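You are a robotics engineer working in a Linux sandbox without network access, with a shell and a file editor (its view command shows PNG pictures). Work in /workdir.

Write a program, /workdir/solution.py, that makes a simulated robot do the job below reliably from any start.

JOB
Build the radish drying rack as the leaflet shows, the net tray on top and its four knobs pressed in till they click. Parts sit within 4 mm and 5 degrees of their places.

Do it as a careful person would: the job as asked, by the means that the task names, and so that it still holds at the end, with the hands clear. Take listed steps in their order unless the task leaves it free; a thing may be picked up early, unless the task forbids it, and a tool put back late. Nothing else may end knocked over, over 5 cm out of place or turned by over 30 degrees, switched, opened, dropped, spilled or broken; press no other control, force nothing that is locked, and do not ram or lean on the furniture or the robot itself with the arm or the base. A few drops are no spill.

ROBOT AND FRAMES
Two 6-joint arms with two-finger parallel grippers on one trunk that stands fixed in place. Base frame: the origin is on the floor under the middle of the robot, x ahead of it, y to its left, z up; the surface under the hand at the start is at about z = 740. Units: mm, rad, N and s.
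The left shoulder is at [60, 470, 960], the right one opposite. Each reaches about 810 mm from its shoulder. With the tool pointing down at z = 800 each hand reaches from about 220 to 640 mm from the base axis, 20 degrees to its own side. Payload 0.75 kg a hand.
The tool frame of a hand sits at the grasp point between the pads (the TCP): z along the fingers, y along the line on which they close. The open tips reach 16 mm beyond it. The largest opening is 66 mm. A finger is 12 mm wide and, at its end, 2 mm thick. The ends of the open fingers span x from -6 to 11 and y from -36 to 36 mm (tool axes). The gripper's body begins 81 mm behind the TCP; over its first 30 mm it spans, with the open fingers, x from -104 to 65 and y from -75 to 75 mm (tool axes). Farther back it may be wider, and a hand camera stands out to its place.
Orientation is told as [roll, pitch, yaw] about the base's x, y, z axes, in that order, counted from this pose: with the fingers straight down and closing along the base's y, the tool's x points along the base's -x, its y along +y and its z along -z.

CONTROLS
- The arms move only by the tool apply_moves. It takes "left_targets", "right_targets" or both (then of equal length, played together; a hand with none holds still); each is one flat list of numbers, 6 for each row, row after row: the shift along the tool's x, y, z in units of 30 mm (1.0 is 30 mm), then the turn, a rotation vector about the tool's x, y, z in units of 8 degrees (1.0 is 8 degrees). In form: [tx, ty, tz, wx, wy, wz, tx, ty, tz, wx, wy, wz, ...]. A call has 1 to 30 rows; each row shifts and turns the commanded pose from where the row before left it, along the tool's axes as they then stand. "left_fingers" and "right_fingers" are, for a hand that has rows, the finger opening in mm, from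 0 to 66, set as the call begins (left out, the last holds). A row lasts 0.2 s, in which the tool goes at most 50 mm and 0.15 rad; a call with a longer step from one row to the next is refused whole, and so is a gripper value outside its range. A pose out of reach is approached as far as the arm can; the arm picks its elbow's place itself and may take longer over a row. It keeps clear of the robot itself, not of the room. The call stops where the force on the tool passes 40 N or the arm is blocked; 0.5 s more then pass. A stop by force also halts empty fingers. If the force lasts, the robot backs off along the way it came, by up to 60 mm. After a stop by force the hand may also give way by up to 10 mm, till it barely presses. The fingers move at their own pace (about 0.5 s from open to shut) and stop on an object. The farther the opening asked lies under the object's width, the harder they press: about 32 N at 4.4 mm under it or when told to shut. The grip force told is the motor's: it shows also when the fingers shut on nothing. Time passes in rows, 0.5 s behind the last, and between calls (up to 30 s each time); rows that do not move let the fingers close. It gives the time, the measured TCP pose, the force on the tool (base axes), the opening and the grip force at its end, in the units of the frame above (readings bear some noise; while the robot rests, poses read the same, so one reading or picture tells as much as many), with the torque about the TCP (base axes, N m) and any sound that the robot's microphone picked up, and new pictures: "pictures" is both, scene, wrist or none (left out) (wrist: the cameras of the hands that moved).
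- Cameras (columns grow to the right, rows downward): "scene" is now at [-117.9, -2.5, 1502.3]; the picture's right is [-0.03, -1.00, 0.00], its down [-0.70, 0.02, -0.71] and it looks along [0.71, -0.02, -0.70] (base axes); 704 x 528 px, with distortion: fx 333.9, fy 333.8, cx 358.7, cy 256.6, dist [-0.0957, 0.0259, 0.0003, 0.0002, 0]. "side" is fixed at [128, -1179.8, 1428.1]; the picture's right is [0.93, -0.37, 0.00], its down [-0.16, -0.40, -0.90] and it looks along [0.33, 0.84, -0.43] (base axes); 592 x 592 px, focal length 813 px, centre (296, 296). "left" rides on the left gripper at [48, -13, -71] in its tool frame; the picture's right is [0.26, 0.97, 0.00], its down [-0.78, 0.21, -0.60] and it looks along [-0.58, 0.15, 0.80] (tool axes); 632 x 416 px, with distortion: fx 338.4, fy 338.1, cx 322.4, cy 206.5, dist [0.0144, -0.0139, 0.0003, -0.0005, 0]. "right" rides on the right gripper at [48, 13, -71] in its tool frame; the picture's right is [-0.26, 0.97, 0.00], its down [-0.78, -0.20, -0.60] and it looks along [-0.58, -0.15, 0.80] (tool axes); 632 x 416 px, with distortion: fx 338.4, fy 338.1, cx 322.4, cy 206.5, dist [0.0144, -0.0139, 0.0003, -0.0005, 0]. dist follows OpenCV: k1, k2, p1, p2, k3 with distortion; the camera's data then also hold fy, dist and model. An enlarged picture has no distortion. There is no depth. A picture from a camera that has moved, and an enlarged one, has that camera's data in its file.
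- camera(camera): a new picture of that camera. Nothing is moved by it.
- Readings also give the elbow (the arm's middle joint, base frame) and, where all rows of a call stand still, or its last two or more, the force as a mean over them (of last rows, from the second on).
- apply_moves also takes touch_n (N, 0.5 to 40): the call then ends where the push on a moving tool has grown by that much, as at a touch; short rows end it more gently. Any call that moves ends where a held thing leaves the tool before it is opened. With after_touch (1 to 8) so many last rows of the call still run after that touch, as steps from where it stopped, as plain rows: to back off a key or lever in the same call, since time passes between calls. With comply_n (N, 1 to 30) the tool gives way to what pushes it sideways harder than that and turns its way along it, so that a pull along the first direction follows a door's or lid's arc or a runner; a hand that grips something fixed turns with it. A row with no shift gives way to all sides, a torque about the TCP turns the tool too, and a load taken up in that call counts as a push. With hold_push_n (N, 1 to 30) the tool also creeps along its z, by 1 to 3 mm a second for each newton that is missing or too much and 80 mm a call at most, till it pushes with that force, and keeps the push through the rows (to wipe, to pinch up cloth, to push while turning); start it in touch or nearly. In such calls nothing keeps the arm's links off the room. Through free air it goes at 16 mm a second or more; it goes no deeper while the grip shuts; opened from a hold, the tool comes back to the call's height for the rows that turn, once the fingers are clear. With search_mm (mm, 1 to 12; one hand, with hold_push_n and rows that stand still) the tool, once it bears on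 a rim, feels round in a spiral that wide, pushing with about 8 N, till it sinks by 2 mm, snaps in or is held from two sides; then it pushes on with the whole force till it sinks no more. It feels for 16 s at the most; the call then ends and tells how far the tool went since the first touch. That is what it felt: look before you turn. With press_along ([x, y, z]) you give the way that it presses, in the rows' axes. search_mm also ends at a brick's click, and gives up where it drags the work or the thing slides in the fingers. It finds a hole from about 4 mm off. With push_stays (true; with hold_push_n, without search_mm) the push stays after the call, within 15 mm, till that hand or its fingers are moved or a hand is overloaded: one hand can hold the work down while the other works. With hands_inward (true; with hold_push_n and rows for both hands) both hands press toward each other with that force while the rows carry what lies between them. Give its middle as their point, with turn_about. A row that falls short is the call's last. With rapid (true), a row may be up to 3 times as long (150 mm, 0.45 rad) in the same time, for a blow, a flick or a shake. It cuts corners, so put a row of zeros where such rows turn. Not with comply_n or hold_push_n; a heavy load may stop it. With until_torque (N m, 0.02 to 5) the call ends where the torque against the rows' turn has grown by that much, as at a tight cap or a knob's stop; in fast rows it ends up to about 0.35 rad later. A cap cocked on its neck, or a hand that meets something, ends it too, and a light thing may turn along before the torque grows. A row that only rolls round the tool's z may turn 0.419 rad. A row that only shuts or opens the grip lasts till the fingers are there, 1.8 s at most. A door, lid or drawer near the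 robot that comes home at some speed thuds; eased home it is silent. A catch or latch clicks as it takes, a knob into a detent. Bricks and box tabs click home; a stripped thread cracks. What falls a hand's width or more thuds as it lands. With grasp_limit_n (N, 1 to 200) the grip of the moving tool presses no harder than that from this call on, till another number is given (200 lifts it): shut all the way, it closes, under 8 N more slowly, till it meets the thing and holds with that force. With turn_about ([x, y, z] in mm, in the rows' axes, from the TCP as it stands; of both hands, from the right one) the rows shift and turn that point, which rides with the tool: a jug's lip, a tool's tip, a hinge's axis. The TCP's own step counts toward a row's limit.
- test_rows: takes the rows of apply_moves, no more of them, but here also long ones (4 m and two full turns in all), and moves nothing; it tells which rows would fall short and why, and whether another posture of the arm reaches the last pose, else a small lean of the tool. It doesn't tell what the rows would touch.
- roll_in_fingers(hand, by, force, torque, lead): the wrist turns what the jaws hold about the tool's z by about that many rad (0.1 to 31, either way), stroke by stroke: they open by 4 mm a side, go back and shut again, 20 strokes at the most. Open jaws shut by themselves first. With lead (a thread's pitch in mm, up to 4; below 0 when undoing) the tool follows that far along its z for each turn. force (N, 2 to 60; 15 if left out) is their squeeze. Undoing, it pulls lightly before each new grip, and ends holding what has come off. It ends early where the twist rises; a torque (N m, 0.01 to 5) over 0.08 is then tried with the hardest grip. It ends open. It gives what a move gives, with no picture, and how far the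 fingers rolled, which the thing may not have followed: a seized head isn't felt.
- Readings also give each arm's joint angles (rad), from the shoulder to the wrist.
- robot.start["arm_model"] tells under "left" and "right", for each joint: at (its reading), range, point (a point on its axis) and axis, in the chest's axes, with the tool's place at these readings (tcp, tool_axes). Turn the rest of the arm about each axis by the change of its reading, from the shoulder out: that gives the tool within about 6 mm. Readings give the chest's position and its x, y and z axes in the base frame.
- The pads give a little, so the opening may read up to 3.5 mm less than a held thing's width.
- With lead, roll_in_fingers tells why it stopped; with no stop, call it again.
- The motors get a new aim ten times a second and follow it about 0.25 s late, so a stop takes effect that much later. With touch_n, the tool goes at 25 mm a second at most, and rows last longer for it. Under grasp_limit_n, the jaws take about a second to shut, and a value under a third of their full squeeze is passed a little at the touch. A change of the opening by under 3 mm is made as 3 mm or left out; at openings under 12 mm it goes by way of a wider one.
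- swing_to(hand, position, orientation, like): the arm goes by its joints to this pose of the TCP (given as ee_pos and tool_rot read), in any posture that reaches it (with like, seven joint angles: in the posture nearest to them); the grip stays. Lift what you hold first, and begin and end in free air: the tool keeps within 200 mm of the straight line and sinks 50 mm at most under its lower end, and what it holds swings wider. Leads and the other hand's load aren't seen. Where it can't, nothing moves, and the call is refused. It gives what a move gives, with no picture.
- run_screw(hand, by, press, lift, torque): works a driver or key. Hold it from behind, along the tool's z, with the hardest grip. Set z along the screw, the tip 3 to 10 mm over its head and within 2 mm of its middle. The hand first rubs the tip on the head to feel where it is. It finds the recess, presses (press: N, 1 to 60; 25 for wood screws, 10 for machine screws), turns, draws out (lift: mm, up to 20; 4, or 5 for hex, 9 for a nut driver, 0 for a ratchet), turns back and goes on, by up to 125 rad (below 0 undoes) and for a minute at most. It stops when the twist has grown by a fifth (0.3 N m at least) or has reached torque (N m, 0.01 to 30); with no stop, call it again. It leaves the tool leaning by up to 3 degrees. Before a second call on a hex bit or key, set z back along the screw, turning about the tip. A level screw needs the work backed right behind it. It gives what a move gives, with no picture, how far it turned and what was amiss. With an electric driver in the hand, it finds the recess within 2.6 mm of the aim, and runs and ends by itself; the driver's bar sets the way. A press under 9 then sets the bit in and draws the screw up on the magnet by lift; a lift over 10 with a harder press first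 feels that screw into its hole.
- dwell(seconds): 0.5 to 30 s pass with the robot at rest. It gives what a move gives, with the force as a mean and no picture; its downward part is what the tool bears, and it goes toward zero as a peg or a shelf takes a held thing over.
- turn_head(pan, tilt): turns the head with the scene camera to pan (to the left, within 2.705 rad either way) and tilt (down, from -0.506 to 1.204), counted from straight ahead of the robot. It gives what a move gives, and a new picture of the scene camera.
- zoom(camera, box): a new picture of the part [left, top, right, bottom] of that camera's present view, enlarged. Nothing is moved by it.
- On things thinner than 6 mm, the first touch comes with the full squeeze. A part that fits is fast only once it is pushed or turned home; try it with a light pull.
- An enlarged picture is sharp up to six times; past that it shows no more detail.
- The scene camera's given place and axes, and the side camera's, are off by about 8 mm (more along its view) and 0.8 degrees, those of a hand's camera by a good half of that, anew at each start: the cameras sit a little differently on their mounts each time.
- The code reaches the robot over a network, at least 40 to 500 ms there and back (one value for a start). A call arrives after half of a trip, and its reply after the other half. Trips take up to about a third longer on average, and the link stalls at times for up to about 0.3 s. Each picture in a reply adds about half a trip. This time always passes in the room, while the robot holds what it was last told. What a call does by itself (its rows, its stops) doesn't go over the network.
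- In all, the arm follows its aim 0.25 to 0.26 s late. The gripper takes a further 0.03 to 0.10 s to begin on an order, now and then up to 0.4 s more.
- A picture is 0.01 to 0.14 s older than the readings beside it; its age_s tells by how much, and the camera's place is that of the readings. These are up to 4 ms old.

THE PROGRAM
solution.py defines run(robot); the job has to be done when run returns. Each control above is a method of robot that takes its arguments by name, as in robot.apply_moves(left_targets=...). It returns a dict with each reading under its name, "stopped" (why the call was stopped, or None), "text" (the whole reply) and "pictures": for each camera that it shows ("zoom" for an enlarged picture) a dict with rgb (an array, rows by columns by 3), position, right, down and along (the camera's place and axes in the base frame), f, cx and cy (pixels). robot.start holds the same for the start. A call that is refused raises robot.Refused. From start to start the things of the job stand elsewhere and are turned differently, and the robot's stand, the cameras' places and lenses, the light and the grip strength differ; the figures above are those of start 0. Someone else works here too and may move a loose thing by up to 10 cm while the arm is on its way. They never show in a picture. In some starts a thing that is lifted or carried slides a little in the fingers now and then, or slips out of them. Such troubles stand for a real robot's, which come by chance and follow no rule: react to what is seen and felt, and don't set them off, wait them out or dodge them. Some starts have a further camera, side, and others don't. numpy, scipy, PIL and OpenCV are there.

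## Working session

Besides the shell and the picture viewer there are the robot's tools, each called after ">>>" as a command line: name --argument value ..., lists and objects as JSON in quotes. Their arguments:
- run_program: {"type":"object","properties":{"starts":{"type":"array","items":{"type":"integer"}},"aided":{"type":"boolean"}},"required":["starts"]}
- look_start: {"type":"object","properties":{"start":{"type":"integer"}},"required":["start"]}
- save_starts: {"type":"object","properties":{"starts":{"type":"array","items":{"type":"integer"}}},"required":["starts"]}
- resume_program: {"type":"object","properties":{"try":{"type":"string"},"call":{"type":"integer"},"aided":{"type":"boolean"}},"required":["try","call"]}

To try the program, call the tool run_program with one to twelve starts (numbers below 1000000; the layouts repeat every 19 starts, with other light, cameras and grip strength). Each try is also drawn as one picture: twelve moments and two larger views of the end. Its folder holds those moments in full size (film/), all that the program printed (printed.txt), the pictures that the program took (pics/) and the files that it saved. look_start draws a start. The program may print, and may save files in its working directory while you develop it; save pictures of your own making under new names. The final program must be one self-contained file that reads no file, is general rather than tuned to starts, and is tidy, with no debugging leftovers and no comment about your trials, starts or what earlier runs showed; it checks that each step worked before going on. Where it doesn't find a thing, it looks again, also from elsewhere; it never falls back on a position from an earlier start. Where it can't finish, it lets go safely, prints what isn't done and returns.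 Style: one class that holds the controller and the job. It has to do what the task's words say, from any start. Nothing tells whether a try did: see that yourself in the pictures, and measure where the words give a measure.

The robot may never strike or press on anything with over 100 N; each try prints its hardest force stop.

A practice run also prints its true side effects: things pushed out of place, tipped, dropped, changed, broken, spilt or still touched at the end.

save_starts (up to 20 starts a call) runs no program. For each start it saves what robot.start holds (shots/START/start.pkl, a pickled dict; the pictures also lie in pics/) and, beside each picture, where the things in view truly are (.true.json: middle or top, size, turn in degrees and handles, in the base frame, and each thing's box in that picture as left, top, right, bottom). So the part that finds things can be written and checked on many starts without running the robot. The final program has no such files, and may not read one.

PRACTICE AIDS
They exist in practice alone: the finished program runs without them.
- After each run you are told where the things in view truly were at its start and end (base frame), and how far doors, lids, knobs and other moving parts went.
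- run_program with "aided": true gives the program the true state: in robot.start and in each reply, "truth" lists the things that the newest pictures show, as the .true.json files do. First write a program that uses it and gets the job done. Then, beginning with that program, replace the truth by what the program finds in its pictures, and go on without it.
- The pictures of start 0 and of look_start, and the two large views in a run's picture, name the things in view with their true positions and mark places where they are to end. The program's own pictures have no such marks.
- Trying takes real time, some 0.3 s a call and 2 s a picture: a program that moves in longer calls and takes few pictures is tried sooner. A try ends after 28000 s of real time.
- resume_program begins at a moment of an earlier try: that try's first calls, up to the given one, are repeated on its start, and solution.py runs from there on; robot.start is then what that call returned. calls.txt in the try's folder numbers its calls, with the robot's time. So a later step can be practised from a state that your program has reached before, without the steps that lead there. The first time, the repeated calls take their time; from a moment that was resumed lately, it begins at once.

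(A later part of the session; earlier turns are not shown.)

```bash
cd /workdir && cat src/d_parts.py src/dd_search.py
```

```text
# ---------------------------------------------------------------- the kit

TRAY_HEIGHT, POST_BODY, PEG = 32.0, 58.0, 12.0
TIER = TRAY_HEIGHT + POST_BODY
WALL_TOP, FLOOR_TOP = 27.1, 7.7
POST_RADIUS, KNOB_RADIUS, KNOB_HEAD = 9.47, 11.65, 19.15
CORNERS = [np.array([x, y, TRAY_HEIGHT]) for x in (-110, 110) for y in (-68, 68)]
HOLES = [np.array([x, 0, 16.0]) for x in range(-120, 121, 48)]
FLOORS = {"drip tray": METAL, "slatted tray": BAMBOO, "net tray": NET}
TRAYS = list(FLOORS)
WIDTHS = {"post": 2 * POST_RADIUS, "knob": 2 * KNOB_RADIUS} | dict.fromkeys(TRAYS, 8.0)
LOWER_PEG = [(0, -11.8, BAMBOO), (4.7, -11.8, BAMBOO), (5.9, -10.6, BAMBOO)]


def tray_shape(floor):
    bush = [(0, 0, BROWN), (13.42, 0, BROWN), (13.42, 31.8, BROWN), (7.7, 31.8, BROWN),
            (6.15, 30.5, HOLE), (6.15, 18.8, HOLE), (0, 18.8, HOLE)]
    solids = [block((-101, 101), (y - 4, y + 4), (4.1, WALL_TOP), BAMBOO) for y in (-68, 68)]
    solids += [block((x - 4, x + 4), (-59, 59), (4.1, WALL_TOP), BAMBOO) for x in (-110, 110)]
    if floor == BAMBOO:
        solids += [block((x - 5.9, x + 5.9), (-64, 64), (4.85, FLOOR_TOP), floor)
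                   for x in 17.63 * np.arange(-5, 6)]
    else:
        solids.append(block((-106, 106), (-64, 64), (4, FLOOR_TOP), floor))
    shade = [block((-106, 106), (-64, 64), (4.2, 4.8), HOLE)] if floor == BAMBOO else []
    return shape([band for x, y, _ in CORNERS for band in lathe(bush, x, y)], solids, shade)


def post_shape():
    half = LOWER_PEG + [(5.9, 0, BAMBOO), (POST_RADIUS, 0, BAMBOO)]
    return shape(lathe(half + [(r, POST_BODY - z, m) for r, z, m in half[::-1]]))


def knob_shape():
    head = [(5.9, 0), (10.9, 0), (KNOB_RADIUS, 3.6), (KNOB_RADIUS, 14.15), (9.05, KNOB_HEAD), (0, KNOB_HEAD)]
    return shape(lathe(LOWER_PEG + [(r, z, RED) for r, z in head]))


def board_shape():
    holes = [band for x, _, z in HOLES for band in lathe([(6.43, z + 0.05, HOLE), (0, z + 0.05, HOLE)], x)]
    return shape(holes, [block((-142, 142), (-20, 20), (0, 16), BOARD)])


def skin(form, pitch=7.0):
    """Points spread over a shape's edges and round faces."""
    points = [np.linspace(a, b, int(np.linalg.norm(b - a) / pitch) + 2) for a, b in form.lines]
    for x, y, r0, z0, r1, z1, _ in form.bands:
        for r, z in np.linspace((r0, z0), (r1, z1), int(abs(z1 - z0) / pitch) + 2):
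            phi = np.linspace(0, 2 * np.pi, int(r) + 2)
            points.append(np.c_[x + r * np.cos(phi), y + r * np.sin(phi), np.full(len(phi), z)])
    points = np.concatenate(points)
    points = points[np.argsort(-points[:, 2], kind="stable")]
    return points[np.unique(np.round(points / 5), axis=0, return_index=True)[1]]


SHAPES = {kind: tray_shape(floor) for kind, floor in FLOORS.items()}
SHAPES.update({"post": post_shape(), "knob": knob_shape(), "board": board_shape()})
SKINS = {kind: skin(form) for kind, form in SHAPES.items()}
BOXES = {kind: block(*zip(form.low, form.high), DARK) for kind, form in SHAPES.items()}


def part(kind, T, parent=None):
    """A part; trays and boards have their origin underneath, posts and knobs above the lower peg."""
    return frame(T, parent, SHAPES[kind], kind=kind)


def of_kind(things, *kinds):
    return [thing for thing in things if thing.kind in kinds]


def skins(things):
    return np.concatenate([np.zeros((0, 3))] + [carry(world(thing), SKINS[thing.kind]) for thing in things])


def foot(thing):
    """The point of a part that meets its seat first."""
    return np.zeros(3) if thing.kind in TRAYS else -PEG * UP


def fastener(tray):
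    """The kind of part that goes into a tray's corners."""
    return "knob" if tray.kind == TRAYS[-1] else "post"


def rack(T, tiers):
    """The parts of a rack that stands at T and is built up to so many trays, the top one last."""
    things = [part(TRAYS[0], T)]
    for kind in TRAYS[1:tiers]:
        below = things[-1]
        things += [part("post", pose(corner), below) for corner in CORNERS] + [part(kind, pose(TIER * UP), below)]
    return things


def laid(place, heading):
    """The pose of a post or knob that lies with its top toward heading."""
    return pose(place, about_z(heading) @ about_y(np.pi / 2))


def is_lying(thing):
    return abs(world(thing)[2, 2]) < 0.7


def leeway(thing, shift, turn):
    """The spread of a thing that may have shifted and turned on what it rests on."""
    return spread((0, shift, shift), (4 * turn, 0, 0)) if is_lying(thing) else spread((shift, shift, 0), (0, 0, turn))


# ---------------------------------------------------------------- finding the parts

CELL = 4.0
PLAN = np.stack(np.meshgrid(np.arange(170, 960, CELL), np.arange(-800, 801, CELL), indexing="ij"), -1)
MIDDLE = (np.abs(PLAN[..., 0] - 520) < 240) & (np.abs(PLAN[..., 1]) < 520)
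LOOKS = np.array([(0, 0, 0), (-0.1, 0.35, 0.5), (-0.25, 0.46, 0.42), (-0.3, 0.42, 0.28), (-0.6, 0.5, 0.45),
                  (0.05, 0.17, 0.12), (-0.15, -0.41, 0.46), (-0.25, 1.0, 0.16), (-0.55, 0.17, 0.12)], np.float32)
LOOK_SPREAD = np.array([0.25, 0.11, 0.1], np.float32)
WOOD = [BAMBOO, BROWN, BOARD, HOLE]


def plan_pixels(view, height):
    """Where the cells of the plan, at a height above the table, lie in a view."""
    return project(view, np.dstack([PLAN, np.full(PLAN.shape[:2], TABLE_Z + height)]))


def balance(view):
    """Adds to a view its tints, told against the table's."""
    looks, pixels = tint(cv2.GaussianBlur(view.rgb, (0, 0), 0.8)), plan_pixels(view, 0)
    middle = sample(looks, pixels)[MIDDLE & inside(view, pixels)]
    bluer = middle[:, 1:].sum(1) <= np.percentile(middle[:, 1:].sum(1), 50)
    view.looks = looks - np.median(middle[bluer], axis=0)
    return view


def materials_at(view, pixels):
    """For each of an array of pixels, the share in which it looks like each material."""
    gaps = (((sample(view.looks, pixels)[:, :, None] - LOOKS) / LOOK_SPREAD) ** 2).sum(-1)
    shares = np.exp((gaps.min(-1, keepdims=True) - gaps) / 2)
    return shares / shares.sum(-1, keepdims=True) * inside(view, pixels)[..., None]


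def table_cells(view):
    """The cells of the plan that show the bare table, and all that lie on the table."""
    bare = materials_at(view, plan_pixels(view, 0))[..., TABLE] > 0.5
    _, patches = cv2.connectedComponents(grown(~grown(~bare, 10), 10).astype(np.uint8))
    top = np.isin(patches, patches[MIDDLE]) & (patches > 0)
    rim = cv2.convexHull(np.argwhere(top)[:, ::-1].astype(np.int32))
    return bare, cv2.fillConvexPoly(np.zeros(top.shape, np.uint8), rim, 1) > 0


def grown(mask, by, cell=CELL):
    return cv2.distanceTransform((~mask).astype(np.uint8), cv2.DIST_L2, 3) <= by / cell


def covered(view, things, height):
    """The cells of the plan that these things cover in the view."""
    rays = sight_rays(view, plan_pixels(view, height).reshape(-1, 2))
    return (cast(things, place_of(view.camera), rays)[3] >= 0).reshape(PLAN.shape[:2])


def clutter(view, things, bare):
    """The cells of the plan that show something large besides the table and these things."""
    return grown(~grown(bare | covered(view, things, 0), 28), 28)


def material_plan(view, things, height):
    """The materials' shares at a height above the table, apart from these things."""
    return materials_at(view, plan_pixels(view, height)) * ~covered(view, things, height)[..., None]


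def best_outline(layers, table):
    """The pose on the table that best fits a pattern of rectangular bands, each (plan, outer, inner half sizes)."""
    cells = np.stack(np.meshgrid(*[CELL * np.arange(-46, 47)] * 2, indexing="ij"), -1)
    best = (-np.inf, None)
    for angle in np.radians(np.arange(-90, 90, 5)):
        local, score = np.abs(cells @ about_z(angle)[:2, :2]), 10.0 * table
        for plan, outer, inner in layers:
            band = (np.all(local < outer, -1) & ~np.all(local < inner, -1)).astype(np.float32)
            score += cv2.filter2D(plan.astype(np.float32), -1, band / band.sum(), borderType=cv2.BORDER_CONSTANT)
        place = PLAN.reshape(-1, 2)[score.argmax()]
        best = max(best, (score.max(), pose((*place, TABLE_Z), about_z(angle))), key=lambda b: b[0])
    return best[1]


def seek_tray(view, things, table, kind, height):
    """The likeliest pose on the table above which this tray stands at a height."""
    plan = material_plan(view, things, height + 22)
    wood = plan[..., [BAMBOO, BROWN]].sum(-1)
    floor = plan[..., {METAL: [METAL, DARK], BAMBOO: WOOD, NET: [NET]}[FLOORS[kind]]].sum(-1)
    return best_outline([(wood, (115, 73), (105, 63)), (floor, (92, 50), 0), (-0.4 * wood, (148, 106), (138, 96))], table)


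def seek_board(view, things, table):
    plan = material_plan(view, things, 16)
    wood = plan[..., WOOD].sum(-1) - 0.5 * plan[..., BAMBOO]
    return best_outline([(wood, (142, 19), 0), (0.5 * (plan[..., TABLE] - wood), (168, 46), (156, 34))], table)


def likeliest(view, things, guesses):
    """Of guesses, each a list of things, the one that makes the scene most like the view."""
    extent = project(view, skins(sum(guesses, [])))
    low, high = extent.min(0).clip(0, view.size), extent.max(0).clip(0, view.size) + 1
    step = max(1.5, np.sqrt(np.prod(high - low) / 6000))
    pixels = np.mgrid[low[0]:high[0]:step, low[1]:high[1]:step].reshape(2, -1).T
    eye, rays = place_of(view.camera), sight_rays(view, pixels)
    seen = sample(view.looks, pixels[None])[0]
    depth, behind, _, _ = cast(things, eye, rays)
    misses = []
    for guess in guesses:
        reach, material, _, owner = cast(guess, eye, rays)
        material = np.where((owner >= 0) & (reach < depth + 3), material, behind)
        misses.append(np.minimum((((seen - LOOKS[material]) / LOOK_SPREAD) ** 2).sum(1), 16).sum())
    return guesses[int(np.argmin(misses))]


def borne_out(view, things, guess):
    """Draws a guess, whose first thing bears the others, onto the view; tells whether its edges are there."""
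    groups, _ = fit([view], things + guess, [(guess[0], leeway(guess[0], 6, 3))], wanted=guess)
    share, count = agreement(groups)
    return share > 0.55 and count > 8


def occupants(view, things, holder, kind, seats):
    """The posts or knobs that stand in a holder's seats."""
    guesses = [part(kind, pose(seat), holder) for seat in seats]
    present = list(guesses)
    for guess in sorted(guesses, key=lambda g: -place_of(g)[0]) * 2:
        present = [other for other in present if other is not guess]
        present += likeliest(view, things + present, [[], [guess]])
    return present


def find_trays(view, table, kinds):
    """The trays of these kinds: stacked as far as the rack is built, with all that stands in it, or loose."""
    things = []
    for tier, kind in reversed(list(enumerate(TRAYS))):
        if kind not in kinds or of_kind(things, kind):
            continue
        guesses = [[part(kind, seek_tray(view, things, table, kind, 0))]]
        if tier:
            guesses.append(rack(seek_tray(view, things, table, kind, tier * TIER), tier + 1))
        guesses = [guess for guess in guesses if borne_out(view, things, guess)]
        if guesses:
            found = likeliest(view, things, guesses)
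            things += found
            if found[0].kind == TRAYS[0]:
                things += occupants(view, things, found[-1], fastener(found[-1]), CORNERS)
    return things


def find_board(view, things, table):
    """One more peg board with its posts, or nothing."""
    T, guesses = seek_board(view, things, table), [[]]
    for shift in (0, -48, 48):
        board = part("board", T @ pose((shift, 0, 0)))
        guess = [board] + occupants(view, things + [board], board, "post", HOLES)
        if borne_out(view, things, guess):
            guesses.append([board] + occupants(view, things + [board], board, "post", HOLES))
    return likeliest(view, things, guesses) if guesses[1:] else []


def strange_patches(view, things, materials, least):
    """Rays to the patches of these materials, over least mm², that the things do not account for; largest first."""
    eye = place_of(view.camera)
    step = 3.0 * view.f / (1.3 * (eye[2] - TABLE_Z))
    pixels = np.mgrid[0:view.size[0]:step, 0:view.size[1]:step].T
    expected = cast(things, eye, sight_rays(view, pixels.reshape(-1, 2)))[1].reshape(pixels.shape[:2])
    strange = materials_at(view, pixels)[..., materials].sum(-1) > 0.6
    strange &= ~grown(np.isin(expected, materials), 4.5, 3.0)
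    _, _, stats, centres = cv2.connectedComponentsWithStats(strange.astype(np.uint8))
    areas = 9 * stats[:, cv2.CC_STAT_AREA]
    return sight_rays(view, step * centres[[k for k in np.argsort(-areas) if k and least < areas[k] < 25 * least]])


def find_stray(view, things, table, kind):
    """One more post or knob that lies on the table, a tray or a board, or nothing."""
    materials, middle, least = ([RED], 7.0, 90) if kind == "knob" else (WOOD, POST_BODY / 2, 250)
    eye, radius = place_of(view.camera), WIDTHS[kind] / 2
    levels = {0, 16} | {round(place_of(tray)[2] - TABLE_Z + FLOOR_TOP) for tray in of_kind(things, *TRAYS)}
    for ray in strange_patches(view, things, materials, least):
        guesses = [[]]
        for level in levels:
            place = eye + ray * (TABLE_Z + level + radius - eye[2]) / ray[2]
            below = cast(things, place, unit(np.array([(0.3, 0.2, -1), (-0.3, -0.2, -1), (0.2, -0.3, -1)])))[0].min()
            if np.abs(PLAN[table] - place[:2]).max(1).min() < CELL and below < 1.07 * radius + 5:
                guesses += [[part(kind, laid(place, heading) @ pose((0, 0, -middle)))]
                            for heading in np.radians(np.arange(0, 360, 20))]
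                if kind == "knob":
                    guesses.append([part(kind, pose(place + (KNOB_HEAD - radius) * UP, TOOL_DOWN))])
        found = likeliest(view, things, guesses) if guesses[1:] else []
        if found and borne_out(view, things, found):
            return found
    return []
```

```bash
cd /workdir && cat src/e_arms.py src/f_room.py src/g_plans.py
```

```text
# ---------------------------------------------------------------- arms and hands

UPPER_ARM, UPPER_BEND, FOREARM, HAND_LENGTH = 305.86, 0.196, 300.0, 199.8
JOINT_LOW = np.array([-1.9, -1.5, 0.6, -2.6, 0.22, -2.98])
JOINT_HIGH = np.array([1.9, 1.22, 2.95, 2.6, 2.12, 2.98])
FRICTION = np.array([1.5, 13.0, 5.0, 2.0, 2.0, 2.0]) / 1000
SAG = np.array([0, -10.0, 0, 0, 0, 0]) / 1000
STIFFNESS = 230e3  # N mm per rad
SHIFT_GRID = np.array(list(itertools.product(range(-4, 5), repeat=3)), float)
ERROR_SPREAD = np.r_[np.full(6, 0.05), spread(12, 1.2), spread(1, 0.3)]
MOUNTS = {"left": (48, -12.7, -70, -0.544, -0.4181, 1.2642),
          "right": (48, 12.7, -70, -0.4479, -0.5822, 1.7592)}
HAND_BODY = [block((-28, 28), (-75, 75), (-115, -78), DARK), block((-112, 0), (-32, 32), (-160, -86), DARK),
             hull([(x, y, z) for x, z in ((25, -70), (57, -66), (66, -78), (25, -115)) for y in (-26, 26)], DARK),
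             block((-38, 38), (-45, 45), (-225, -110), DARK)]


def finger_shape(side):
    blade = [(x, y, 16.2) for x in (-1.55, 8.36) for y in (0, 2)]
    blade += [(x, y, -39.7) for x, y in ((21.1, 5.46), (19.67, 26.3), (-21.43, 5.46), (-20.43, 26.3))]
    knuckle = [(x, y, z) for y in (2, 30)
               for x, z in ((19.6, -36.7), (28.6, -45.7), (32.6, -53.7), (29.6, -65), (-22.4, -39.7), (-30.4, -65))]
    return shape([], [hull(np.multiply(blade, (1, side, 1)), DARK)], [hull(np.multiply(knuckle, (1, side, 1)), DARK)])


def make_arm(name):
    """An arm: its joints as read (q) and as commanded (aim), its errors, and the nodes of its hand."""
    side = 1 if name == "left" else -1
    hand = frame(np.eye(4))
    return SimpleNamespace(
        name=name, side=side, shoulder=np.array([60.0, 470 * side, 960]), hand=hand, held=None,
        signs=np.array([-side, 1, 1, -side, 1, -side]), q=None, aim=None, way=np.zeros(6), sag=SAG.copy(),
        errors=np.zeros(18), slack=np.eye(4), sightings=[], width=66.0,
        camera=frame(twist(np.array(MOUNTS[name])), hand), body=frame(np.eye(4), hand, shape(hidden=HAND_BODY)),
        fingers=[frame(np.eye(4), hand, finger_shape(s)) for s in (-1, 1)])


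def elbow_and_wrist(q):
    upper, fore = q[1] + UPPER_BEND, q[1] + q[2]
    elbow = UPPER_ARM * np.array([np.sin(upper), 0, np.cos(upper)])
    return np.array([elbow, elbow + FOREARM * np.array([np.sin(fore), 0, np.cos(fore)])]) @ about_z(q[0]).T


def forward(q):
    """The tool's pose, seen from the shoulder."""
    R = about_z(q[0]) @ about_y(q[1] + q[2]) @ about_z(q[3]) @ about_y(q[4]) @ about_z(q[5])
    return pose(elbow_and_wrist(q)[1] + HAND_LENGTH * R[:, 2], R)


def backward(T):
    """The joints for a tool pose seen from the shoulder, elbow up; None if it lies too far."""
    wrist = T[:3, 3] - HAND_LENGTH * T[:3, 2]
    out, span = np.hypot(*wrist[:2]), np.linalg.norm(wrist)
    cosine = (UPPER_ARM ** 2 + span ** 2 - FOREARM ** 2) / (2 * UPPER_ARM * span)
    if cosine > 1:
        return None
    upper = np.arctan2(out, wrist[2]) - np.arccos(cosine)
    fore = np.arctan2(out - UPPER_ARM * np.sin(upper), wrist[2] - UPPER_ARM * np.cos(upper))
    M = (about_z(bearing(wrist)) @ about_y(fore)).T @ T[:3, :3]
    return np.array([bearing(wrist), upper - UPPER_BEND, fore - upper + UPPER_BEND, np.arctan2(M[1, 2], M[0, 2]),
                     np.arccos(np.clip(M[2, 2], -1, 1)), np.arctan2(M[2, 1], -M[2, 0])])


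def jacobian(q):
    """How the tool shifts and turns, in base axes, with each joint."""
    T = forward(q)
    moved = [forward(q + step) for step in 1e-5 * np.eye(6)]
    return 1e5 * np.array([np.r_[M[:3, 3] - T[:3, 3], rotation_vector(M[:3, :3] @ T[:3, :3].T)] for M in moved]).T


def modelled_pose(arm, q, errors):
    """Where the hand truly is at these readings, given the errors of the joints, the base and the tool."""
    return shifted(twist(errors[6:12]) @ forward(q + errors[:6]) @ twist(errors[12:]), arm.shoulder)


def hand_pose(arm, q):
    return modelled_pose(arm, q, arm.errors) @ arm.slack


def joints_for(arm, T, margin=0.0):
    """The readings that truly put the hand at T; None if they lie beyond the limits less a margin."""
    errors = arm.errors
    q = backward(inverse(twist(errors[6:12])) @ shifted(T, -arm.shoulder) @ inverse(twist(errors[12:]) @ arm.slack))
    if q is None:
        return None
    q = wrap(q - errors[:6])
    return q if np.all((q > JOINT_LOW + margin) & (q < JOINT_HIGH - margin)) else None


def learn_errors(arm):
    """Fits the arm's errors to the poses in which its camera has seen the hand."""
    def misses(x):
        return np.concatenate([untwist(inverse(modelled_pose(arm, q, x * ERROR_SPREAD)) @ T) / doubt
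                               for q, T, doubt in arm.sightings] + [x])

    arm.errors = least_squares(misses, arm.errors / ERROR_SPREAD, loss="soft_l1", f_scale=2.5, max_nfev=12).x * ERROR_SPREAD


def give_way(way, step, band):
    """What joints do when their aims step: how far they move, and how far they then pull against their friction."""
    strain = way * band + step
    return strain - np.clip(strain, -band, band), np.clip(strain / band, -1, 1)


def shift_for(arm, q, way, point, goal, height_weight):
    """The shift of the command that brings a point of the hand nearest to goal, whichever joints stick."""
    here = carry(hand_pose(arm, q), point)
    motion = 1e5 * np.array([carry(hand_pose(arm, q + step), point) - here for step in 1e-5 * np.eye(6)])
    steps = np.linalg.inv(jacobian(q))[:, :3].T
    best = miss = goal - here
    for size in (4.5, 1.2, 0.3):
        shifts = best + size * SHIFT_GRID
        cost = 0.004 * ((shifts - miss) ** 2).sum(1)
        for band in (0.75 * FRICTION, 1.25 * FRICTION):
            cost += (((give_way(way, shifts @ steps, band)[0] @ motion - miss) * (1, 1, height_weight)) ** 2).sum(1)
        best = shifts[cost.argmin()]
    return best


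def leaning(heading, tilt, roll=0.0):
    """A tool that points down and leans its tips toward heading, the camera behind them; degrees of tilt and roll."""
    return about_z(heading) @ about_y(np.pi - np.radians(tilt)) @ about_z(np.radians(roll))


def rows_between(aims):
    """The rows of apply_moves that take the commanded pose through these joint aims."""
    poses = [forward(aim) for aim in aims]
    steps = [untwist(inverse(A) @ B) for A, B in zip(poses, poses[1:])]
    return np.array(steps) / np.r_[np.full(3, 30), np.full(3, np.radians(8))]


def joint_line(start, end, step=38.0, eased=True):
    """Joint vectors from start (left out) to end, with the tool going step mm a row at most."""
    A, B = forward(start), forward(end)
    length = max(np.abs(end - start)[:3].max() * 400, np.linalg.norm(B[:3, 3] - A[:3, 3]))
    count = int(max(length / step, np.abs(end - start).max() / 0.12)) + 1
    while True:
        share = np.arange(count + 1) / count
        share = 0.2 * share + 0.4 * (1 - np.cos(np.pi * share)) if eased else share
        path = start + np.outer(share, end - start)
        rows = rows_between(path)
        excess = max(np.linalg.norm(rows[:, :3], axis=1).max() * 30 / step, np.linalg.norm(rows[:, 3:], axis=1).max() / 0.88)
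        if excess <= 1:
            return list(path[1:])
        count = int(count * excess) + 1


# ---------------------------------------------------------------- room to move

SAFE_GAP = 25.0
PLATFORM = np.array([(x, y, z) for y in range(-700, 701, 14)
                     for x, z in ((190, 790), (190, 820), (190, 850), (160, 850), (130, 850), (100, 850))], float)


def obstacles(things, fence):
    """Points that the arms keep clear of."""
    return np.concatenate([PLATFORM, fence, skins(things)])


def fence_round(cells):
    """Points that wall in these cells of the plan, as far as they lie at the back of the table."""
    rim = PLAN[cells & grown(~cells, CELL) & (PLAN[..., 0] > 600)][::3]
    return np.concatenate([np.c_[rim, np.full(len(rim), TABLE_Z + height)] for height in range(10, 280, 24)])


def clearance(arm, q, points, width, load=None, low=False):
    """The least gap between the arm at q, with its load, and the points or the table; if low, the tips may near that."""
    T = hand_pose(arm, q)
    solids = [(solid, T) for solid in HAND_BODY]
    for side, finger in zip((-1, 1), arm.fingers):
        solids += [(solid, T @ pose((0, side * width / 2, 0))) for solid in finger.shape.solids]
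    gaps = [carry(P, edges)[..., 2].min() - TABLE_Z for (_, edges, _), P in solids]
    if low:
        gaps[len(HAND_BODY):] = [13 + 3.3 * gap for gap in gaps[len(HAND_BODY):]]
    if load is not None:
        solids.append((BOXES[load.kind], T @ load.T))
        gaps.append(carry(T @ load.T, SKINS[load.kind])[:, 2].min() - TABLE_Z)
    elbow, wrist = arm.shoulder + elbow_and_wrist(q)
    along = ((points - elbow) @ (wrist - elbow) / FOREARM ** 2).clip(0, 1)
    gaps.append(np.linalg.norm(points - elbow - np.outer(along, wrist - elbow), axis=1).min() - 45)
    points = points[np.linalg.norm(points - T[:3, 3], axis=1) < 280]
    if len(points):
        for (planes, _, _), P in solids:
            normals = planes[:, :3] @ P[:3, :3].T
            gaps.append((normals @ points.T + (planes[:, 3] - normals @ P[:3, 3])[:, None]).max(0).min())
    return min(gaps)


def raised(arm, q, level, pull):
    """The joints for the same hand, lifted to a level and drawn toward the shoulder, further if need be."""
    T = hand_pose(arm, q)
    inward = unit((arm.shoulder - T[:3, 3]) * (1, 1, 0))
    for more in range(0, 200, 30):
        found = joints_for(arm, shifted(T, max(0, level - T[2, 3]) * UP + (pull + more) * inward))
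        if found is not None:
            return found
    return q


def route(arm, goal, points):
    """A path of joint vectors to goal, as low and direct as the points allow; None if all would touch."""
    def gap(q):
        return clearance(arm, q, points, arm.width, arm.held)

    ends = [(hand_pose(arm, q)[:3, 3], gap(q)) for q in (arm.q, goal)]
    low = min(place[2] for place, _ in ends)
    detours = sorted(itertools.product(range(0, 361, 40), (0, 70, 140)), key=lambda d: d[0] + 1.3 * d[1])
    best, best_lack = None, 0.7 * SAFE_GAP
    for lift, pull in detours:
        stops = [arm.q] + [raised(arm, q, low + lift, pull) for q in (arm.q, goal)] + [goal]
        lack = 0.0
        for q in (q for a, b in zip(stops, stops[1:]) for q in joint_line(a, b, 22, eased=False)):
            place = hand_pose(arm, q)[:3, 3]
            wanted = min([SAFE_GAP] + [free + 0.2 * np.linalg.norm(place - end) - 3 for end, free in ends])
            found = gap(q)
            lack = max(lack, SAFE_GAP * (wanted - found) / max(wanted, 4.0))
            if lack >= best_lack:
                break
        if lack < best_lack:
            best, best_lack = stops, lack
        if lack <= 0:
            break
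    if best is None:
        return None
    return [q for a, b in zip(best, best[1:]) if np.abs(a - b).max() > 1e-4 for q in joint_line(a, b)] + [goal]


# ---------------------------------------------------------------- grips and plans

BACK_OFF, HOVER = 45.0, 24.0
SPINS = [pose(turn=about_z(angle)) for angle in np.radians(np.arange(0, 360, 15))]
TCP, FINGERTIP = np.zeros(3), np.array([6, 0, 16.2])
FAIR_COST = 5.0


def alike(kind, T):
    """The poses in which a part looks as it does at T."""
    return [T @ spin for spin in (SPINS[::12] if kind in TRAYS else SPINS)]


def pinch(place, heading, tilt, room):
    """The hand that pinches at place and reaches no farther than room below it; tilt in degrees."""
    R = leaning(heading, tilt)
    corner = max(-R[2, 0] * (x - 1.5) for x in (-5, 9))
    return pose(place, R) @ pose((-1.5, 0, -max(2.0, 16.2 + (room - corner) / R[2, 2])))


def opening_for(kind, hold):
    """How wide the fingers open round a part that has the pose hold in the hand."""
    if kind in TRAYS:
        return 28.0
    return min(66.0, 2 * np.abs(carry(hold, SKINS[kind])[:, 1]).max() + (19 if kind == "post" else 13))


def grasps(thing, makeshift):
    """Ways to take a thing where it is: for each, its cost and the hand poses that give the same hold.

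    Makeshift ways pinch a knob askew; they serve only to lay it elsewhere.
    """
    T, kind = world(thing), thing.kind
    if kind in TRAYS:
        walls = [((x, 68 * s, WALL_TOP), 0, abs(x) / 60) for s in (-1, 1) for x in (0, -35, 35)]
        walls += [((110 * s, 0, WALL_TOP), np.pi / 2, 0.6) for s in (-1, 1)]
        return [(cost + abs(tilt) / 40, [T @ pinch(place, heading + flip, tilt, WALL_TOP - FLOOR_TOP - 3)])
                for place, heading, cost in walls for flip in (0, np.pi) for tilt in (0, 12, -12, 24, -24, 36, -33)]
    if is_lying(thing):
        ways = [(0, 9.5 if kind == "knob" else 36, tilt) for tilt in (-38, -33, -25, -12, 0, 12, 25, 33, 39, 45, 50, 54)]
        if kind == "knob" and makeshift:
            ways += [(skew, 9.5 if abs(skew) < 60 else 3.7, tilt)
                     for skew in range(-75, 91, 15) if skew for tilt in (0, 25, 39, 45, 50)]
        return [(FAIR_COST * (skew != 0),
                 [pinch(carry(T, middle * UP), bearing(T[:, 2]) + np.radians(skew) + flip, tilt, WIDTHS[kind] / 2 - 2.2)])
                for skew, middle, tilt in ways for flip in (0, np.pi)]
    height = 9.5 if kind == "knob" else 42
    T = T if T[2, 2] > 0 else T @ pose(KNOB_HEAD * UP, TOOL_DOWN)
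    return [(abs(tilt - 20) / 40, [T @ spin @ pinch(height * UP, 0, tilt, height - 2.2) for spin in SPINS])
            for tilt in (0, 10, 18, 26, 34, 42, 50, -20, -35)]


def posture_cost(q):
    room = np.minimum(q - JOINT_LOW, JOINT_HIGH - q)
    return (0.06 / (room + 0.04)).sum() + 0.3 * abs(q[3]) + 0.05 * abs(q[5])


def best_station(arm, poses, points, opening):
    """Of the hand poses for taking or leaving a thing, the cheapest that can be come to and left: (cost, pose)."""
    reachable = []
    for T in poses:
        if T[2, 2] > 0.25 or np.linalg.norm(T[:3, 3] - arm.shoulder) > 800:
            continue
        joints = []
        for P in (T, shifted(T, HOVER * UP), T @ pose(-BACK_OFF * UP)):
            joints.append(joints_for(arm, P, 0.035))
            if joints[-1] is None:
                break
        else:
            reachable.append((max(posture_cost(q) for q in joints), T, joints))
    best = (np.inf, None)
    for cost, T, (at, above, behind) in sorted(reachable, key=lambda r: r[0]):
        if cost >= best[0]:
            break
        gap = clearance(arm, at, points, opening, low=True)
        if gap > 3:
            gap = min(gap, clearance(arm, behind, points, opening), clearance(arm, above, points, opening) + 3)
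        if gap > 3:
            best = min(best, (cost + max(0.0, 12 / gap - 0.6), T), key=lambda b: b[0])
    return best


def best_leaving(arm, kind, hold, goal, points):
    """The cheapest hand pose for leaving a part at goal, given its pose in the hand: (cost, pose)."""
    return best_station(arm, [T @ inverse(hold) for T in alike(kind, goal)], points, opening_for(kind, hold))


def takings(arms, thing, points, makeshift=False):
    """The ways to take a thing that are open among these points, each with cost, arm and hold; the cheapest first."""
    holders = [arm for arm in arms if arm.held is thing]
    ways = [SimpleNamespace(cost=0.0, thing=thing, arm=arm, hold=thing.T) for arm in holders]
    for (cost, poses), arm in itertools.product([] if holders else grasps(thing, makeshift), arms):
        more, T = best_station(arm, poses, points, opening_for(thing.kind, inverse(poses[0]) @ world(thing)))
        if T is not None:
            ways.append(SimpleNamespace(cost=cost + more, thing=thing, arm=arm, hold=inverse(T) @ world(thing)))
    return sorted(ways, key=lambda way: way.cost)


def best_move(ways, goal, points, whim=0.0):
    """Of the ways to take a thing, the cheapest for leaving it at goal; with some whim, not always the same one."""
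    best = SimpleNamespace(cost=np.inf)
    for way in ways:
        cost = way.cost + whim * np.random.random()
        if cost < best.cost:
            cost += best_leaving(way.arm, way.thing.kind, way.hold, goal, points)[0]
        if cost < best.cost:
            best = SimpleNamespace(**vars(way) | {"cost": cost})
    return best


def gap_around(T, points):
    """How far the points stay, seen from above, from a tray at T."""
    beyond = np.abs(carry(inverse(T), points)[:, :2]) - SHAPES[TRAYS[0]].high[:2]
    return np.linalg.norm(beyond.clip(0), axis=1).min(initial=1000)


def site_cost(arms, T, points):
    """How awkward it is to build the rack at T among these points."""
    corners, gap = carry(T, CORNERS), gap_around(T, points)
    reach = np.min([np.linalg.norm((corners - arm.shoulder)[:, :2], axis=1) for arm in arms], axis=0).max()
    if gap < 8 or reach > 690:
        return np.inf
    return max(0, reach - 590) / 25 + max(0, 390 - corners[:, 0].min()) / 30 + max(0, 70 / gap - 1.5)


def building_costs(arms, T, ways, points):
    """The costs of bringing each tray, given the ways to take it, and each knob to a rack at T."""
    built = rack(T, len(TRAYS))
    for kind in TRAYS[::-1]:
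        level = built.index(of_kind(built, kind)[0])
        if kind in ways:
            yield best_move(ways[kind], world(built[level]), np.r_[points, skins(built[:level])]).cost
    hold = inverse(pinch(9.5 * UP, 0, 65, 9))
    for corner in CORNERS:
        goal = world(built[-1]) @ pose(corner)
        yield min(best_leaving(arm, "knob", hold, goal, np.r_[points, skins(built)])[0] for arm in arms)


def same_stand(A, B):
    """Whether trays at these poses stand alike."""
    return np.abs(np.sort(carry(A, CORNERS), 0) - np.sort(carry(B, CORNERS), 0)).max() < 15


def ordered_corners(tray):
    """A tray's corners, the two on the left first and of each two the far one first."""
    corners = sorted(CORNERS, key=lambda corner: -carry(world(tray), corner)[1])
    return [corner for two in (corners[:2], corners[2:]) for corner in sorted(two, key=lambda c: -carry(world(tray), c)[0])]
```

```bash
cd /workdir && sed -n 1,330p src/h_job.py
```

```text
# ---------------------------------------------------------------- the job

STEPS = ["drip tray", "lower posts", "slatted tray", "upper posts", "net tray", "knobs"]
COUNTS = {"post": 8, "knob": 4, "board": 2} | dict.fromkeys(TRAYS, 1)
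WORKTOP = [(x, y, TABLE_Z) for x in (190, 800) for y in (-760, 760)] + [(600, 0, 1000)]
SITES = [pose((x, y, TABLE_Z), about_z(turn)) for x in range(440, 561, 20) for y in range(-260, 261, 15)
         for turn in np.radians(np.arange(0, 180, 15))]
LOOKOUTS = [(520, 330, -1.4), (330, 200, -0.3), (330, 420, 0.3), (560, 260, -0.7)]  # x, y, heading on the left side
TRAY_LOOKOUTS = [(20, 190, 0, 0, 0), (-110, 150, 0, 28, 0), (-20, 170, 0, 15, 80), (0, 190, 0, 30, 160),
                 (-20, 170, 0, 15, -80), (-40, 170, 1.3, 25, 0), (-40, 170, -1.3, 25, 0)]  # ahead, up, turn, tilt, roll
KNOB_PROUD = 2.3  # a knob that has not clicked stands this much above its seat


class RackBuilder:
    """Drives both arms and builds the rack. A step that goes wrong raises RuntimeError."""

    def __init__(self, robot):
        self.robot = robot
        self.arms = [make_arm("left"), make_arm("right")]
        self.head, self.head_picture = frame(np.eye(4)), None
        self.lens = frame(np.eye(4), self.head)
        self.things, self.fence, self.table = [], np.zeros((0, 3)), None
        self.awkward, self.clicked, self.sounds = [], set(), ""
        self.site, self.surveyed, self.calibrated = None, False, False
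        self.step, self.setbacks = 0, 0
        self.read(robot.start)
        for arm in self.arms:
            arm.aim = arm.q.copy()

    # ------------------------------------------------------------ moving

    def read(self, reply):
        self.sounds += str(reply.get("heard", ""))
        for arm in self.arms:
            arm.q = np.delete(reply[f"{arm.name}_joint angles"], 2) * arm.signs
            arm.width = reply[f"{arm.name}_gripper_width"]
            arm.force = np.array(reply[f"{arm.name}_ft_force"])
            arm.hand.T = hand_pose(arm, arm.q)
            for side, finger in zip((-1, 1), arm.fingers):
                finger.T = pose((0, side * arm.width / 2, 0))

    def send(self, arm, aims, opening=None, **options):
        """Takes the commanded pose through these joint aims."""
        aims = [q for a, b in zip([arm.aim] + aims, aims) for q in joint_line(a, b, 48, eased=False)]
        if opening is not None:
            options[f"{arm.name}_fingers"] = opening
        for first in range(0, len(aims), 30):
            batch = aims[first:first + 30]
            options[f"{arm.name}_targets"] = rows_between([arm.aim] + batch).ravel().tolist()
            reply = self.robot.apply_moves(**options)
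            self.read(reply)
            halted = reply["stopped"] or "out of reach" in reply["text"]
            arm.aim = arm.q.copy() if halted else batch[-1]
            if halted:
                arm.way, arm.sag = np.zeros(6), SAG.copy()
            if arm.held and arm.width < WIDTHS[arm.held.kind] / 2:
                self.things.remove(arm.held)
                lost, arm.held = arm.held, None
                raise RuntimeError(f"the {lost.kind} slipped out of the {arm.name} hand")
            if halted:
                raise RuntimeError(f"the {arm.name} arm stopped: {reply['stopped'] or 'out of reach'}")
        return reply

    def drive(self, arm, path, **options):
        """Moves the joints along a path through free air, each aimed ahead by its friction."""
        q, aims = arm.q, []
        for goal in path:
            arm.way = np.where(np.abs(goal - q) > 1e-4, np.sign(goal - q), arm.way)
            q = goal
            aims.append(q + FRICTION * arm.way + arm.sag)
        self.send(arm, aims, **options)
        arm.sag += 0.5 * (q - arm.q)

    def slide(self, arm, point, goal, step=5.0, height_weight=1.0):
        """Takes a point of the hand straight to goal. The command only shifts, as small turns get lost."""
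        start, first = carry(arm.hand.T, point), arm.q
        q, aims = arm.q, [arm.aim]
        count = int(np.linalg.norm(goal - start) / step) + 1
        for place in np.linspace(start, goal, count + 1)[1:]:
            aim = backward(shifted(forward(aims[-1]), shift_for(arm, q, arm.way, point, place, height_weight)))
            if aim is None:
                raise RuntimeError(f"the {arm.name} arm cannot reach")
            aim = aims[-1] + wrap(aim - aims[-1])
            moved, arm.way = give_way(arm.way, aim - aims[-1], FRICTION)
            q = q + moved
            aims.append(aim)
        self.send(arm, aims[1:])
        unforeseen = (np.abs(q - first) < 1e-4) & (np.abs(arm.q - first) > 0.0035)
        arm.way = np.where(unforeseen, np.sign(arm.q - first), arm.way)

    def settle(self, arm, point, goal, height=1.5, tries=5):
        """Brings a point of the hand onto goal, in height to within height; gives how far it stays above."""
        for _ in range(tries):
            miss = goal - carry(arm.hand.T, point)
            if np.hypot(*miss[:2]) < 0.7 and abs(miss[2]) < height:
                break
            self.slide(arm, point, goal, 12, 0.7 / height)
        return (carry(arm.hand.T, point) - goal)[2]

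    def lift(self, arm, point, by):
        """Raises a point of the hand straight up, the first part of the way with care."""
        start = carry(arm.hand.T, point)
        for height in (10, by):
            self.slide(arm, point, start + height * UP, 4)

    def square_up(self, arm, T, tolerance):
        """Turns the hand to T, first a little aside so that the last turn is large enough to be followed."""
        for _ in range(4):
            miss = rotation_vector(T[:3, :3] @ arm.hand.T[:3, :3].T)
            if np.linalg.norm(miss / np.radians(tolerance)) < 1:
                break
            goal = self.reach(arm, T)
            arm.sag = arm.aim - arm.q - FRICTION * arm.way
            self.drive(arm, [goal + (0, -0.004, 0, 0, 0.03, 0), goal])

    def reach(self, arm, T):
        q = joints_for(arm, T)
        if q is None:
            raise RuntimeError(f"the {arm.name} arm cannot reach")
        return q

    def points(self, *left_out):
        return obstacles([thing for thing in self.things if thing not in left_out], self.fence)

    def travel(self, arm, T, **options):
        """Takes the hand to T, clear of everything."""
        arm.slack = np.eye(4)
        path = route(arm, self.reach(arm, T), self.points(arm.held))
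        if path is None:
            raise RuntimeError(f"there is no free way for the {arm.name} arm")
        self.drive(arm, path, **options)

    def visit(self, arm, T):
        """Takes the empty hand to a lookout; tells whether there was room for it."""
        q = joints_for(arm, T, 0.05)
        if q is None or clearance(arm, q, self.points(), 66) < SAFE_GAP + 5:
            return False
        self.travel(arm, T, opening=66)
        return True

    def grip(self, arm, opening):
        self.send(arm, [arm.aim] * 2, opening=opening)

    def park(self, *arms):
        """Takes the arms out of each other's way and out of the head's view."""
        for arm in arms:
            T = pose((330, 640 * arm.side, 1060), leaning(0.56 * arm.side, 0))
            if arm.held:
                T = hand_pose(arm, raised(arm, np.r_[0.56 * arm.side, arm.q[1:]], 1060, 0))
            if np.linalg.norm(place_of(arm.hand) - T[:3, 3]) < 40:
                continue
            if route(arm, self.reach(arm, T), self.points(arm.held)) is None:
                self.drive(arm, joint_line(arm.q, raised(arm, arm.q, place_of(arm.hand)[2] + 70, 0), 15))
            self.travel(arm, T)

    def make_way(self, arm):
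        self.park(*(other for other in self.arms if other is not arm))

    # ------------------------------------------------------------ seeing

    def hand_view(self, arm):
        return make_view(self.send(arm, [arm.aim], pictures="wrist")["pictures"][arm.name], arm.camera)

    def head_view(self, points, lens):
        """A sharp view of the region round the points, put together from enlarged pictures."""
        picture = self.head_picture
        local = carry(inverse(self.head.T), points)
        pixels = picture["f"] * local[:, :2] / local[:, 2:] + (picture["cx"], picture["cy"])
        (left, top), (right, bottom) = np.clip([pixels.min(0) - 6, pixels.max(0) + 6], 0, picture["rgb"].shape[1::-1])
        cuts = np.linspace(left, right, int(0.7 * (right - left) / (bottom - top)) + 2)
        boxes = [(max(left, a - 4), top, min(right, b + 4), bottom) for a, b in zip(cuts, cuts[1:])]
        tiles = [self.robot.zoom(camera="scene", box=[int(v) for v in box])["pictures"]["zoom"] for box in boxes]
        return make_view(stitch(tiles), lens)

    def turn_head(self, pan):
        self.head_picture = self.robot.turn_head(pan=pan, tilt=0.85)["pictures"]["scene"]
        self.head.T = camera_pose(self.head_picture)

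    def calibrate_head(self):
        """Finds how the scene camera sits on its mount from the trays, which lie flat and are of known size."""
        self.turn_head(0.0)
        self.lens.T = np.eye(4)
        view, trays = balance(self.head_view(WORKTOP, self.lens)), []
        table = table_cells(view)[1]
        for kind in TRAYS[::-1]:
            tray = part(kind, seek_tray(view, trays, table, kind, 0))
            if agreement(fit([view], [tray], [(tray, spread(6, (1, 1, 3)))])[0])[0] > 0.55:
                trays.append(part(kind, pose((*tray.T[:2, 3], TABLE_Z), about_z(bearing(tray.T[:, 0])))))
        for _ in range(2):
            fit([view], trays, [(self.lens, spread(8, 0.8))] + [(t, leeway(t, 15, 3)) for t in trays], search=False)

    def missing(self, kind):
        return COUNTS[kind] - len(of_kind(self.things, kind))

    def gather(self, view, hands):
        """Adds the posts and knobs that lie about in a view, as far as any are missing."""
        for kind in ("knob", "post"):
            for _ in range(self.missing(kind)):
                self.things += find_stray(view, self.things + hands, self.table, kind)

    def survey(self):
        """Finds all parts anew, and what else stands on the table."""
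        self.park(*self.arms)
        held = [arm.held for arm in self.arms if arm.held]
        for pan in (0.0, 0.15, -0.15):
            self.turn_head(pan)
            view = balance(self.head_view(WORKTOP, self.lens))
            bare, table = table_cells(view)
            things = find_trays(view, table, [kind for kind in TRAYS if not of_kind(held, kind)])
            for _ in range(COUNTS["board"]):
                things += find_board(view, things, table)
            lacking = [kind for kind in TRAYS + ["board"] if len(of_kind(things + held, kind)) < COUNTS[kind]]
            if not lacking:
                break
        else:
            raise RuntimeError(f"the {lacking[0]} is not to be seen")
        foreign = clutter(view, things, bare)
        self.things, self.table, self.fence = things + held, table & ~foreign, fence_round(foreign)
        self.gather(view, [])
        if not held:
            self.search_closely()
        self.awkward = [knob for knob in of_kind(self.things, "knob") if knob.parent is None]
        self.surveyed = True

    def search_closely(self):
        """Looks with the hand cameras, from several sides, for posts and knobs that the head cannot see."""
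        for arm, (x, y, heading) in itertools.product(self.arms, LOOKOUTS):
            if self.calibrated and (self.missing("post") > 0 or self.missing("knob") > 0):
                self.make_way(arm)
                if self.visit(arm, pose((x, y * arm.side, 1050), leaning(heading * arm.side, 0))):
                    view = self.hand_view(arm)
                    fit([view], self.things + arm.fingers, [(arm.hand, spread(3, 0.6))], wanted=self.things)
                    self.gather(balance(view), arm.fingers)

    def calibrate_arm(self, arm, tray):
        """Finds where the camera sits on the hand, and the arm's errors, from pictures of a tray."""
        arm.sightings, arm.errors = [], np.zeros(18)
        heading = bearing(place_of(tray) - arm.shoulder)
        near = max(0.0, np.linalg.norm((place_of(tray) - arm.shoulder)[:2]) - 500)
        for ahead, height, turn, tilt, roll in TRAY_LOOKOUTS:
            place = place_of(tray) + about_z(heading) @ (ahead - near, 0, height)
            if not self.visit(arm, pose(place, leaning(heading + turn, tilt, roll))):
                continue
            view = self.hand_view(arm)
            if not arm.sightings:
                for doubt in (spread((3, 3, 6), 0.4), spread(1, 0.3)):
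                    fit([view], arm.fingers, [(arm.camera, doubt)])
            doubt = spread(*((14, 3.5), (8, 2.5), (5, 1.5))[min(len(arm.sightings), 2)])
            groups, left = fit([view], self.things + arm.fingers, [(arm.hand, doubt)], wanted=self.things)
            share, count = agreement(groups)
            if share > 0.7 and count > 60:
                arm.sightings.append((arm.q, arm.hand.T, left[0] + spread(0.5, 0.12)))
                learn_errors(arm)
            arm.hand.T = hand_pose(arm, arm.q)

    def calibrate(self):
        """Calibrates the head, then each arm over its nearest tray; again if that was moved meanwhile."""
        self.park(*self.arms)
        self.calibrate_head()
        self.survey()
        arms = self.arms
        for _ in range(3):
            trays = [min(of_kind(self.things, *TRAYS), key=lambda t: np.linalg.norm(place_of(t) - arm.shoulder))
                     for arm in arms]
            for arm, tray in zip(arms, trays):
                self.make_way(arm)
                self.calibrate_arm(arm, tray)
            self.survey()
            arms = [arm for arm, tray in zip(arms, trays) if len(arm.sightings) < 4
                    or np.linalg.norm(place_of(of_kind(self.things, tray.kind)[0]) - place_of(tray)) > 3]
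            if not arms:
                self.calibrated = True
                return self.search_closely()
        raise RuntimeError(f"the {arms[0].name} arm could not be calibrated")

    def check_hold(self, arm, view):
        """Sees how the load sits in the fingers; it may have slid or turned between them."""
        thing, hold, results = arm.held, arm.held.T, []
        for handicap, doubt in ((0, spread(2, 2)), (0.06, spread((7, 1.5, 7), (2, 12, 2)))):
            thing.parent, thing.T = frame(np.eye(4), arm.hand), hold
            groups, _ = fit([view], self.things + arm.fingers, [(thing.parent, doubt)], wanted=[thing])
            attach(thing, arm.hand)
            results.append((agreement(groups)[0] - handicap, thing.T))
        share, thing.T = max(results, key=lambda result: result[0])
        if share < 0.4:
            raise RuntimeError(f"the {thing.kind} does not sit in the {arm.name} hand as it should")

    def look(self, arm, target, play=1.0):
        """Corrects from fresh pictures where the hand, its load and a target are; play scales the target's own doubt."""
        views = [self.hand_view(arm)]
        if arm.held:
            self.check_hold(arm, views[0])
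        if target is None:
            return
        root = lineage(target)[-1]
        group = family(self.things, root)
        wanted, free = list(group), [(arm.hand, spread(1.5, 0.4)), (root, leeway(root, 5, 2))]
        if target is not root:
            free.append((target, play * spread((0.6, 0.6, 0.4), (0.4, 0.4, 0.3) if target.kind in TRAYS else (1.5, 1.5, 0))))
        if arm.held and arm.held.kind in TRAYS:
            lens = frame(np.eye(4), self.lens)
            views.append(self.head_view(skins([target, arm.held]), lens))
            wanted.append(arm.held)
            free += [(lens, spread(2, 0.1)), (arm.held, spread(0.5, 0.3))]
        groups, _ = fit(views, self.things + arm.fingers + [arm.body], free, wanted)
        if agreement(groups, group)[0] < 0.5 or agreement(groups, [target])[0] < 0.4:
            raise RuntimeError(f"the {target.kind} is not where it was")
        arm.slack = inverse(modelled_pose(arm, arm.q, arm.errors)) @ arm.hand.T

    # ------------------------------------------------------------ handling

    def plan(self, thing, goal):
        for arm in self.arms:
            arm.slack = np.eye(4)
        points = self.points(thing)
        return best_move(takings(self.arms, thing, points), goal, points, min(1.0, 0.4 * self.setbacks))

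    def take(self, arm, thing, hold):
        """Grips a thing so that it has the pose hold in the hand, and lifts it."""
        self.travel(arm, world(thing) @ inverse(hold) @ pose(-BACK_OFF * UP), opening=opening_for(thing.kind, hold))
        self.look(arm, thing)
        T = world(thing) @ inverse(hold)
        self.square_up(arm, T @ pose((5 - BACK_OFF) * UP), 1.2)
        self.slide(arm, TCP, carry(T, -20 * UP), 10)
        self.slide(arm, TCP, T[:3, 3] + 2 * UP, 7)
        self.settle(arm, TCP, T[:3, 3], 1.0)
        self.grip(arm, 0)
        if not -3.5 < arm.width - WIDTHS[thing.kind] < 1.5 + 11 * abs(hold[1, 2]):
            raise RuntimeError(f"the {arm.name} hand did not get hold of the {thing.kind}")
        thing.origin, arm.held = world(thing), thing
```

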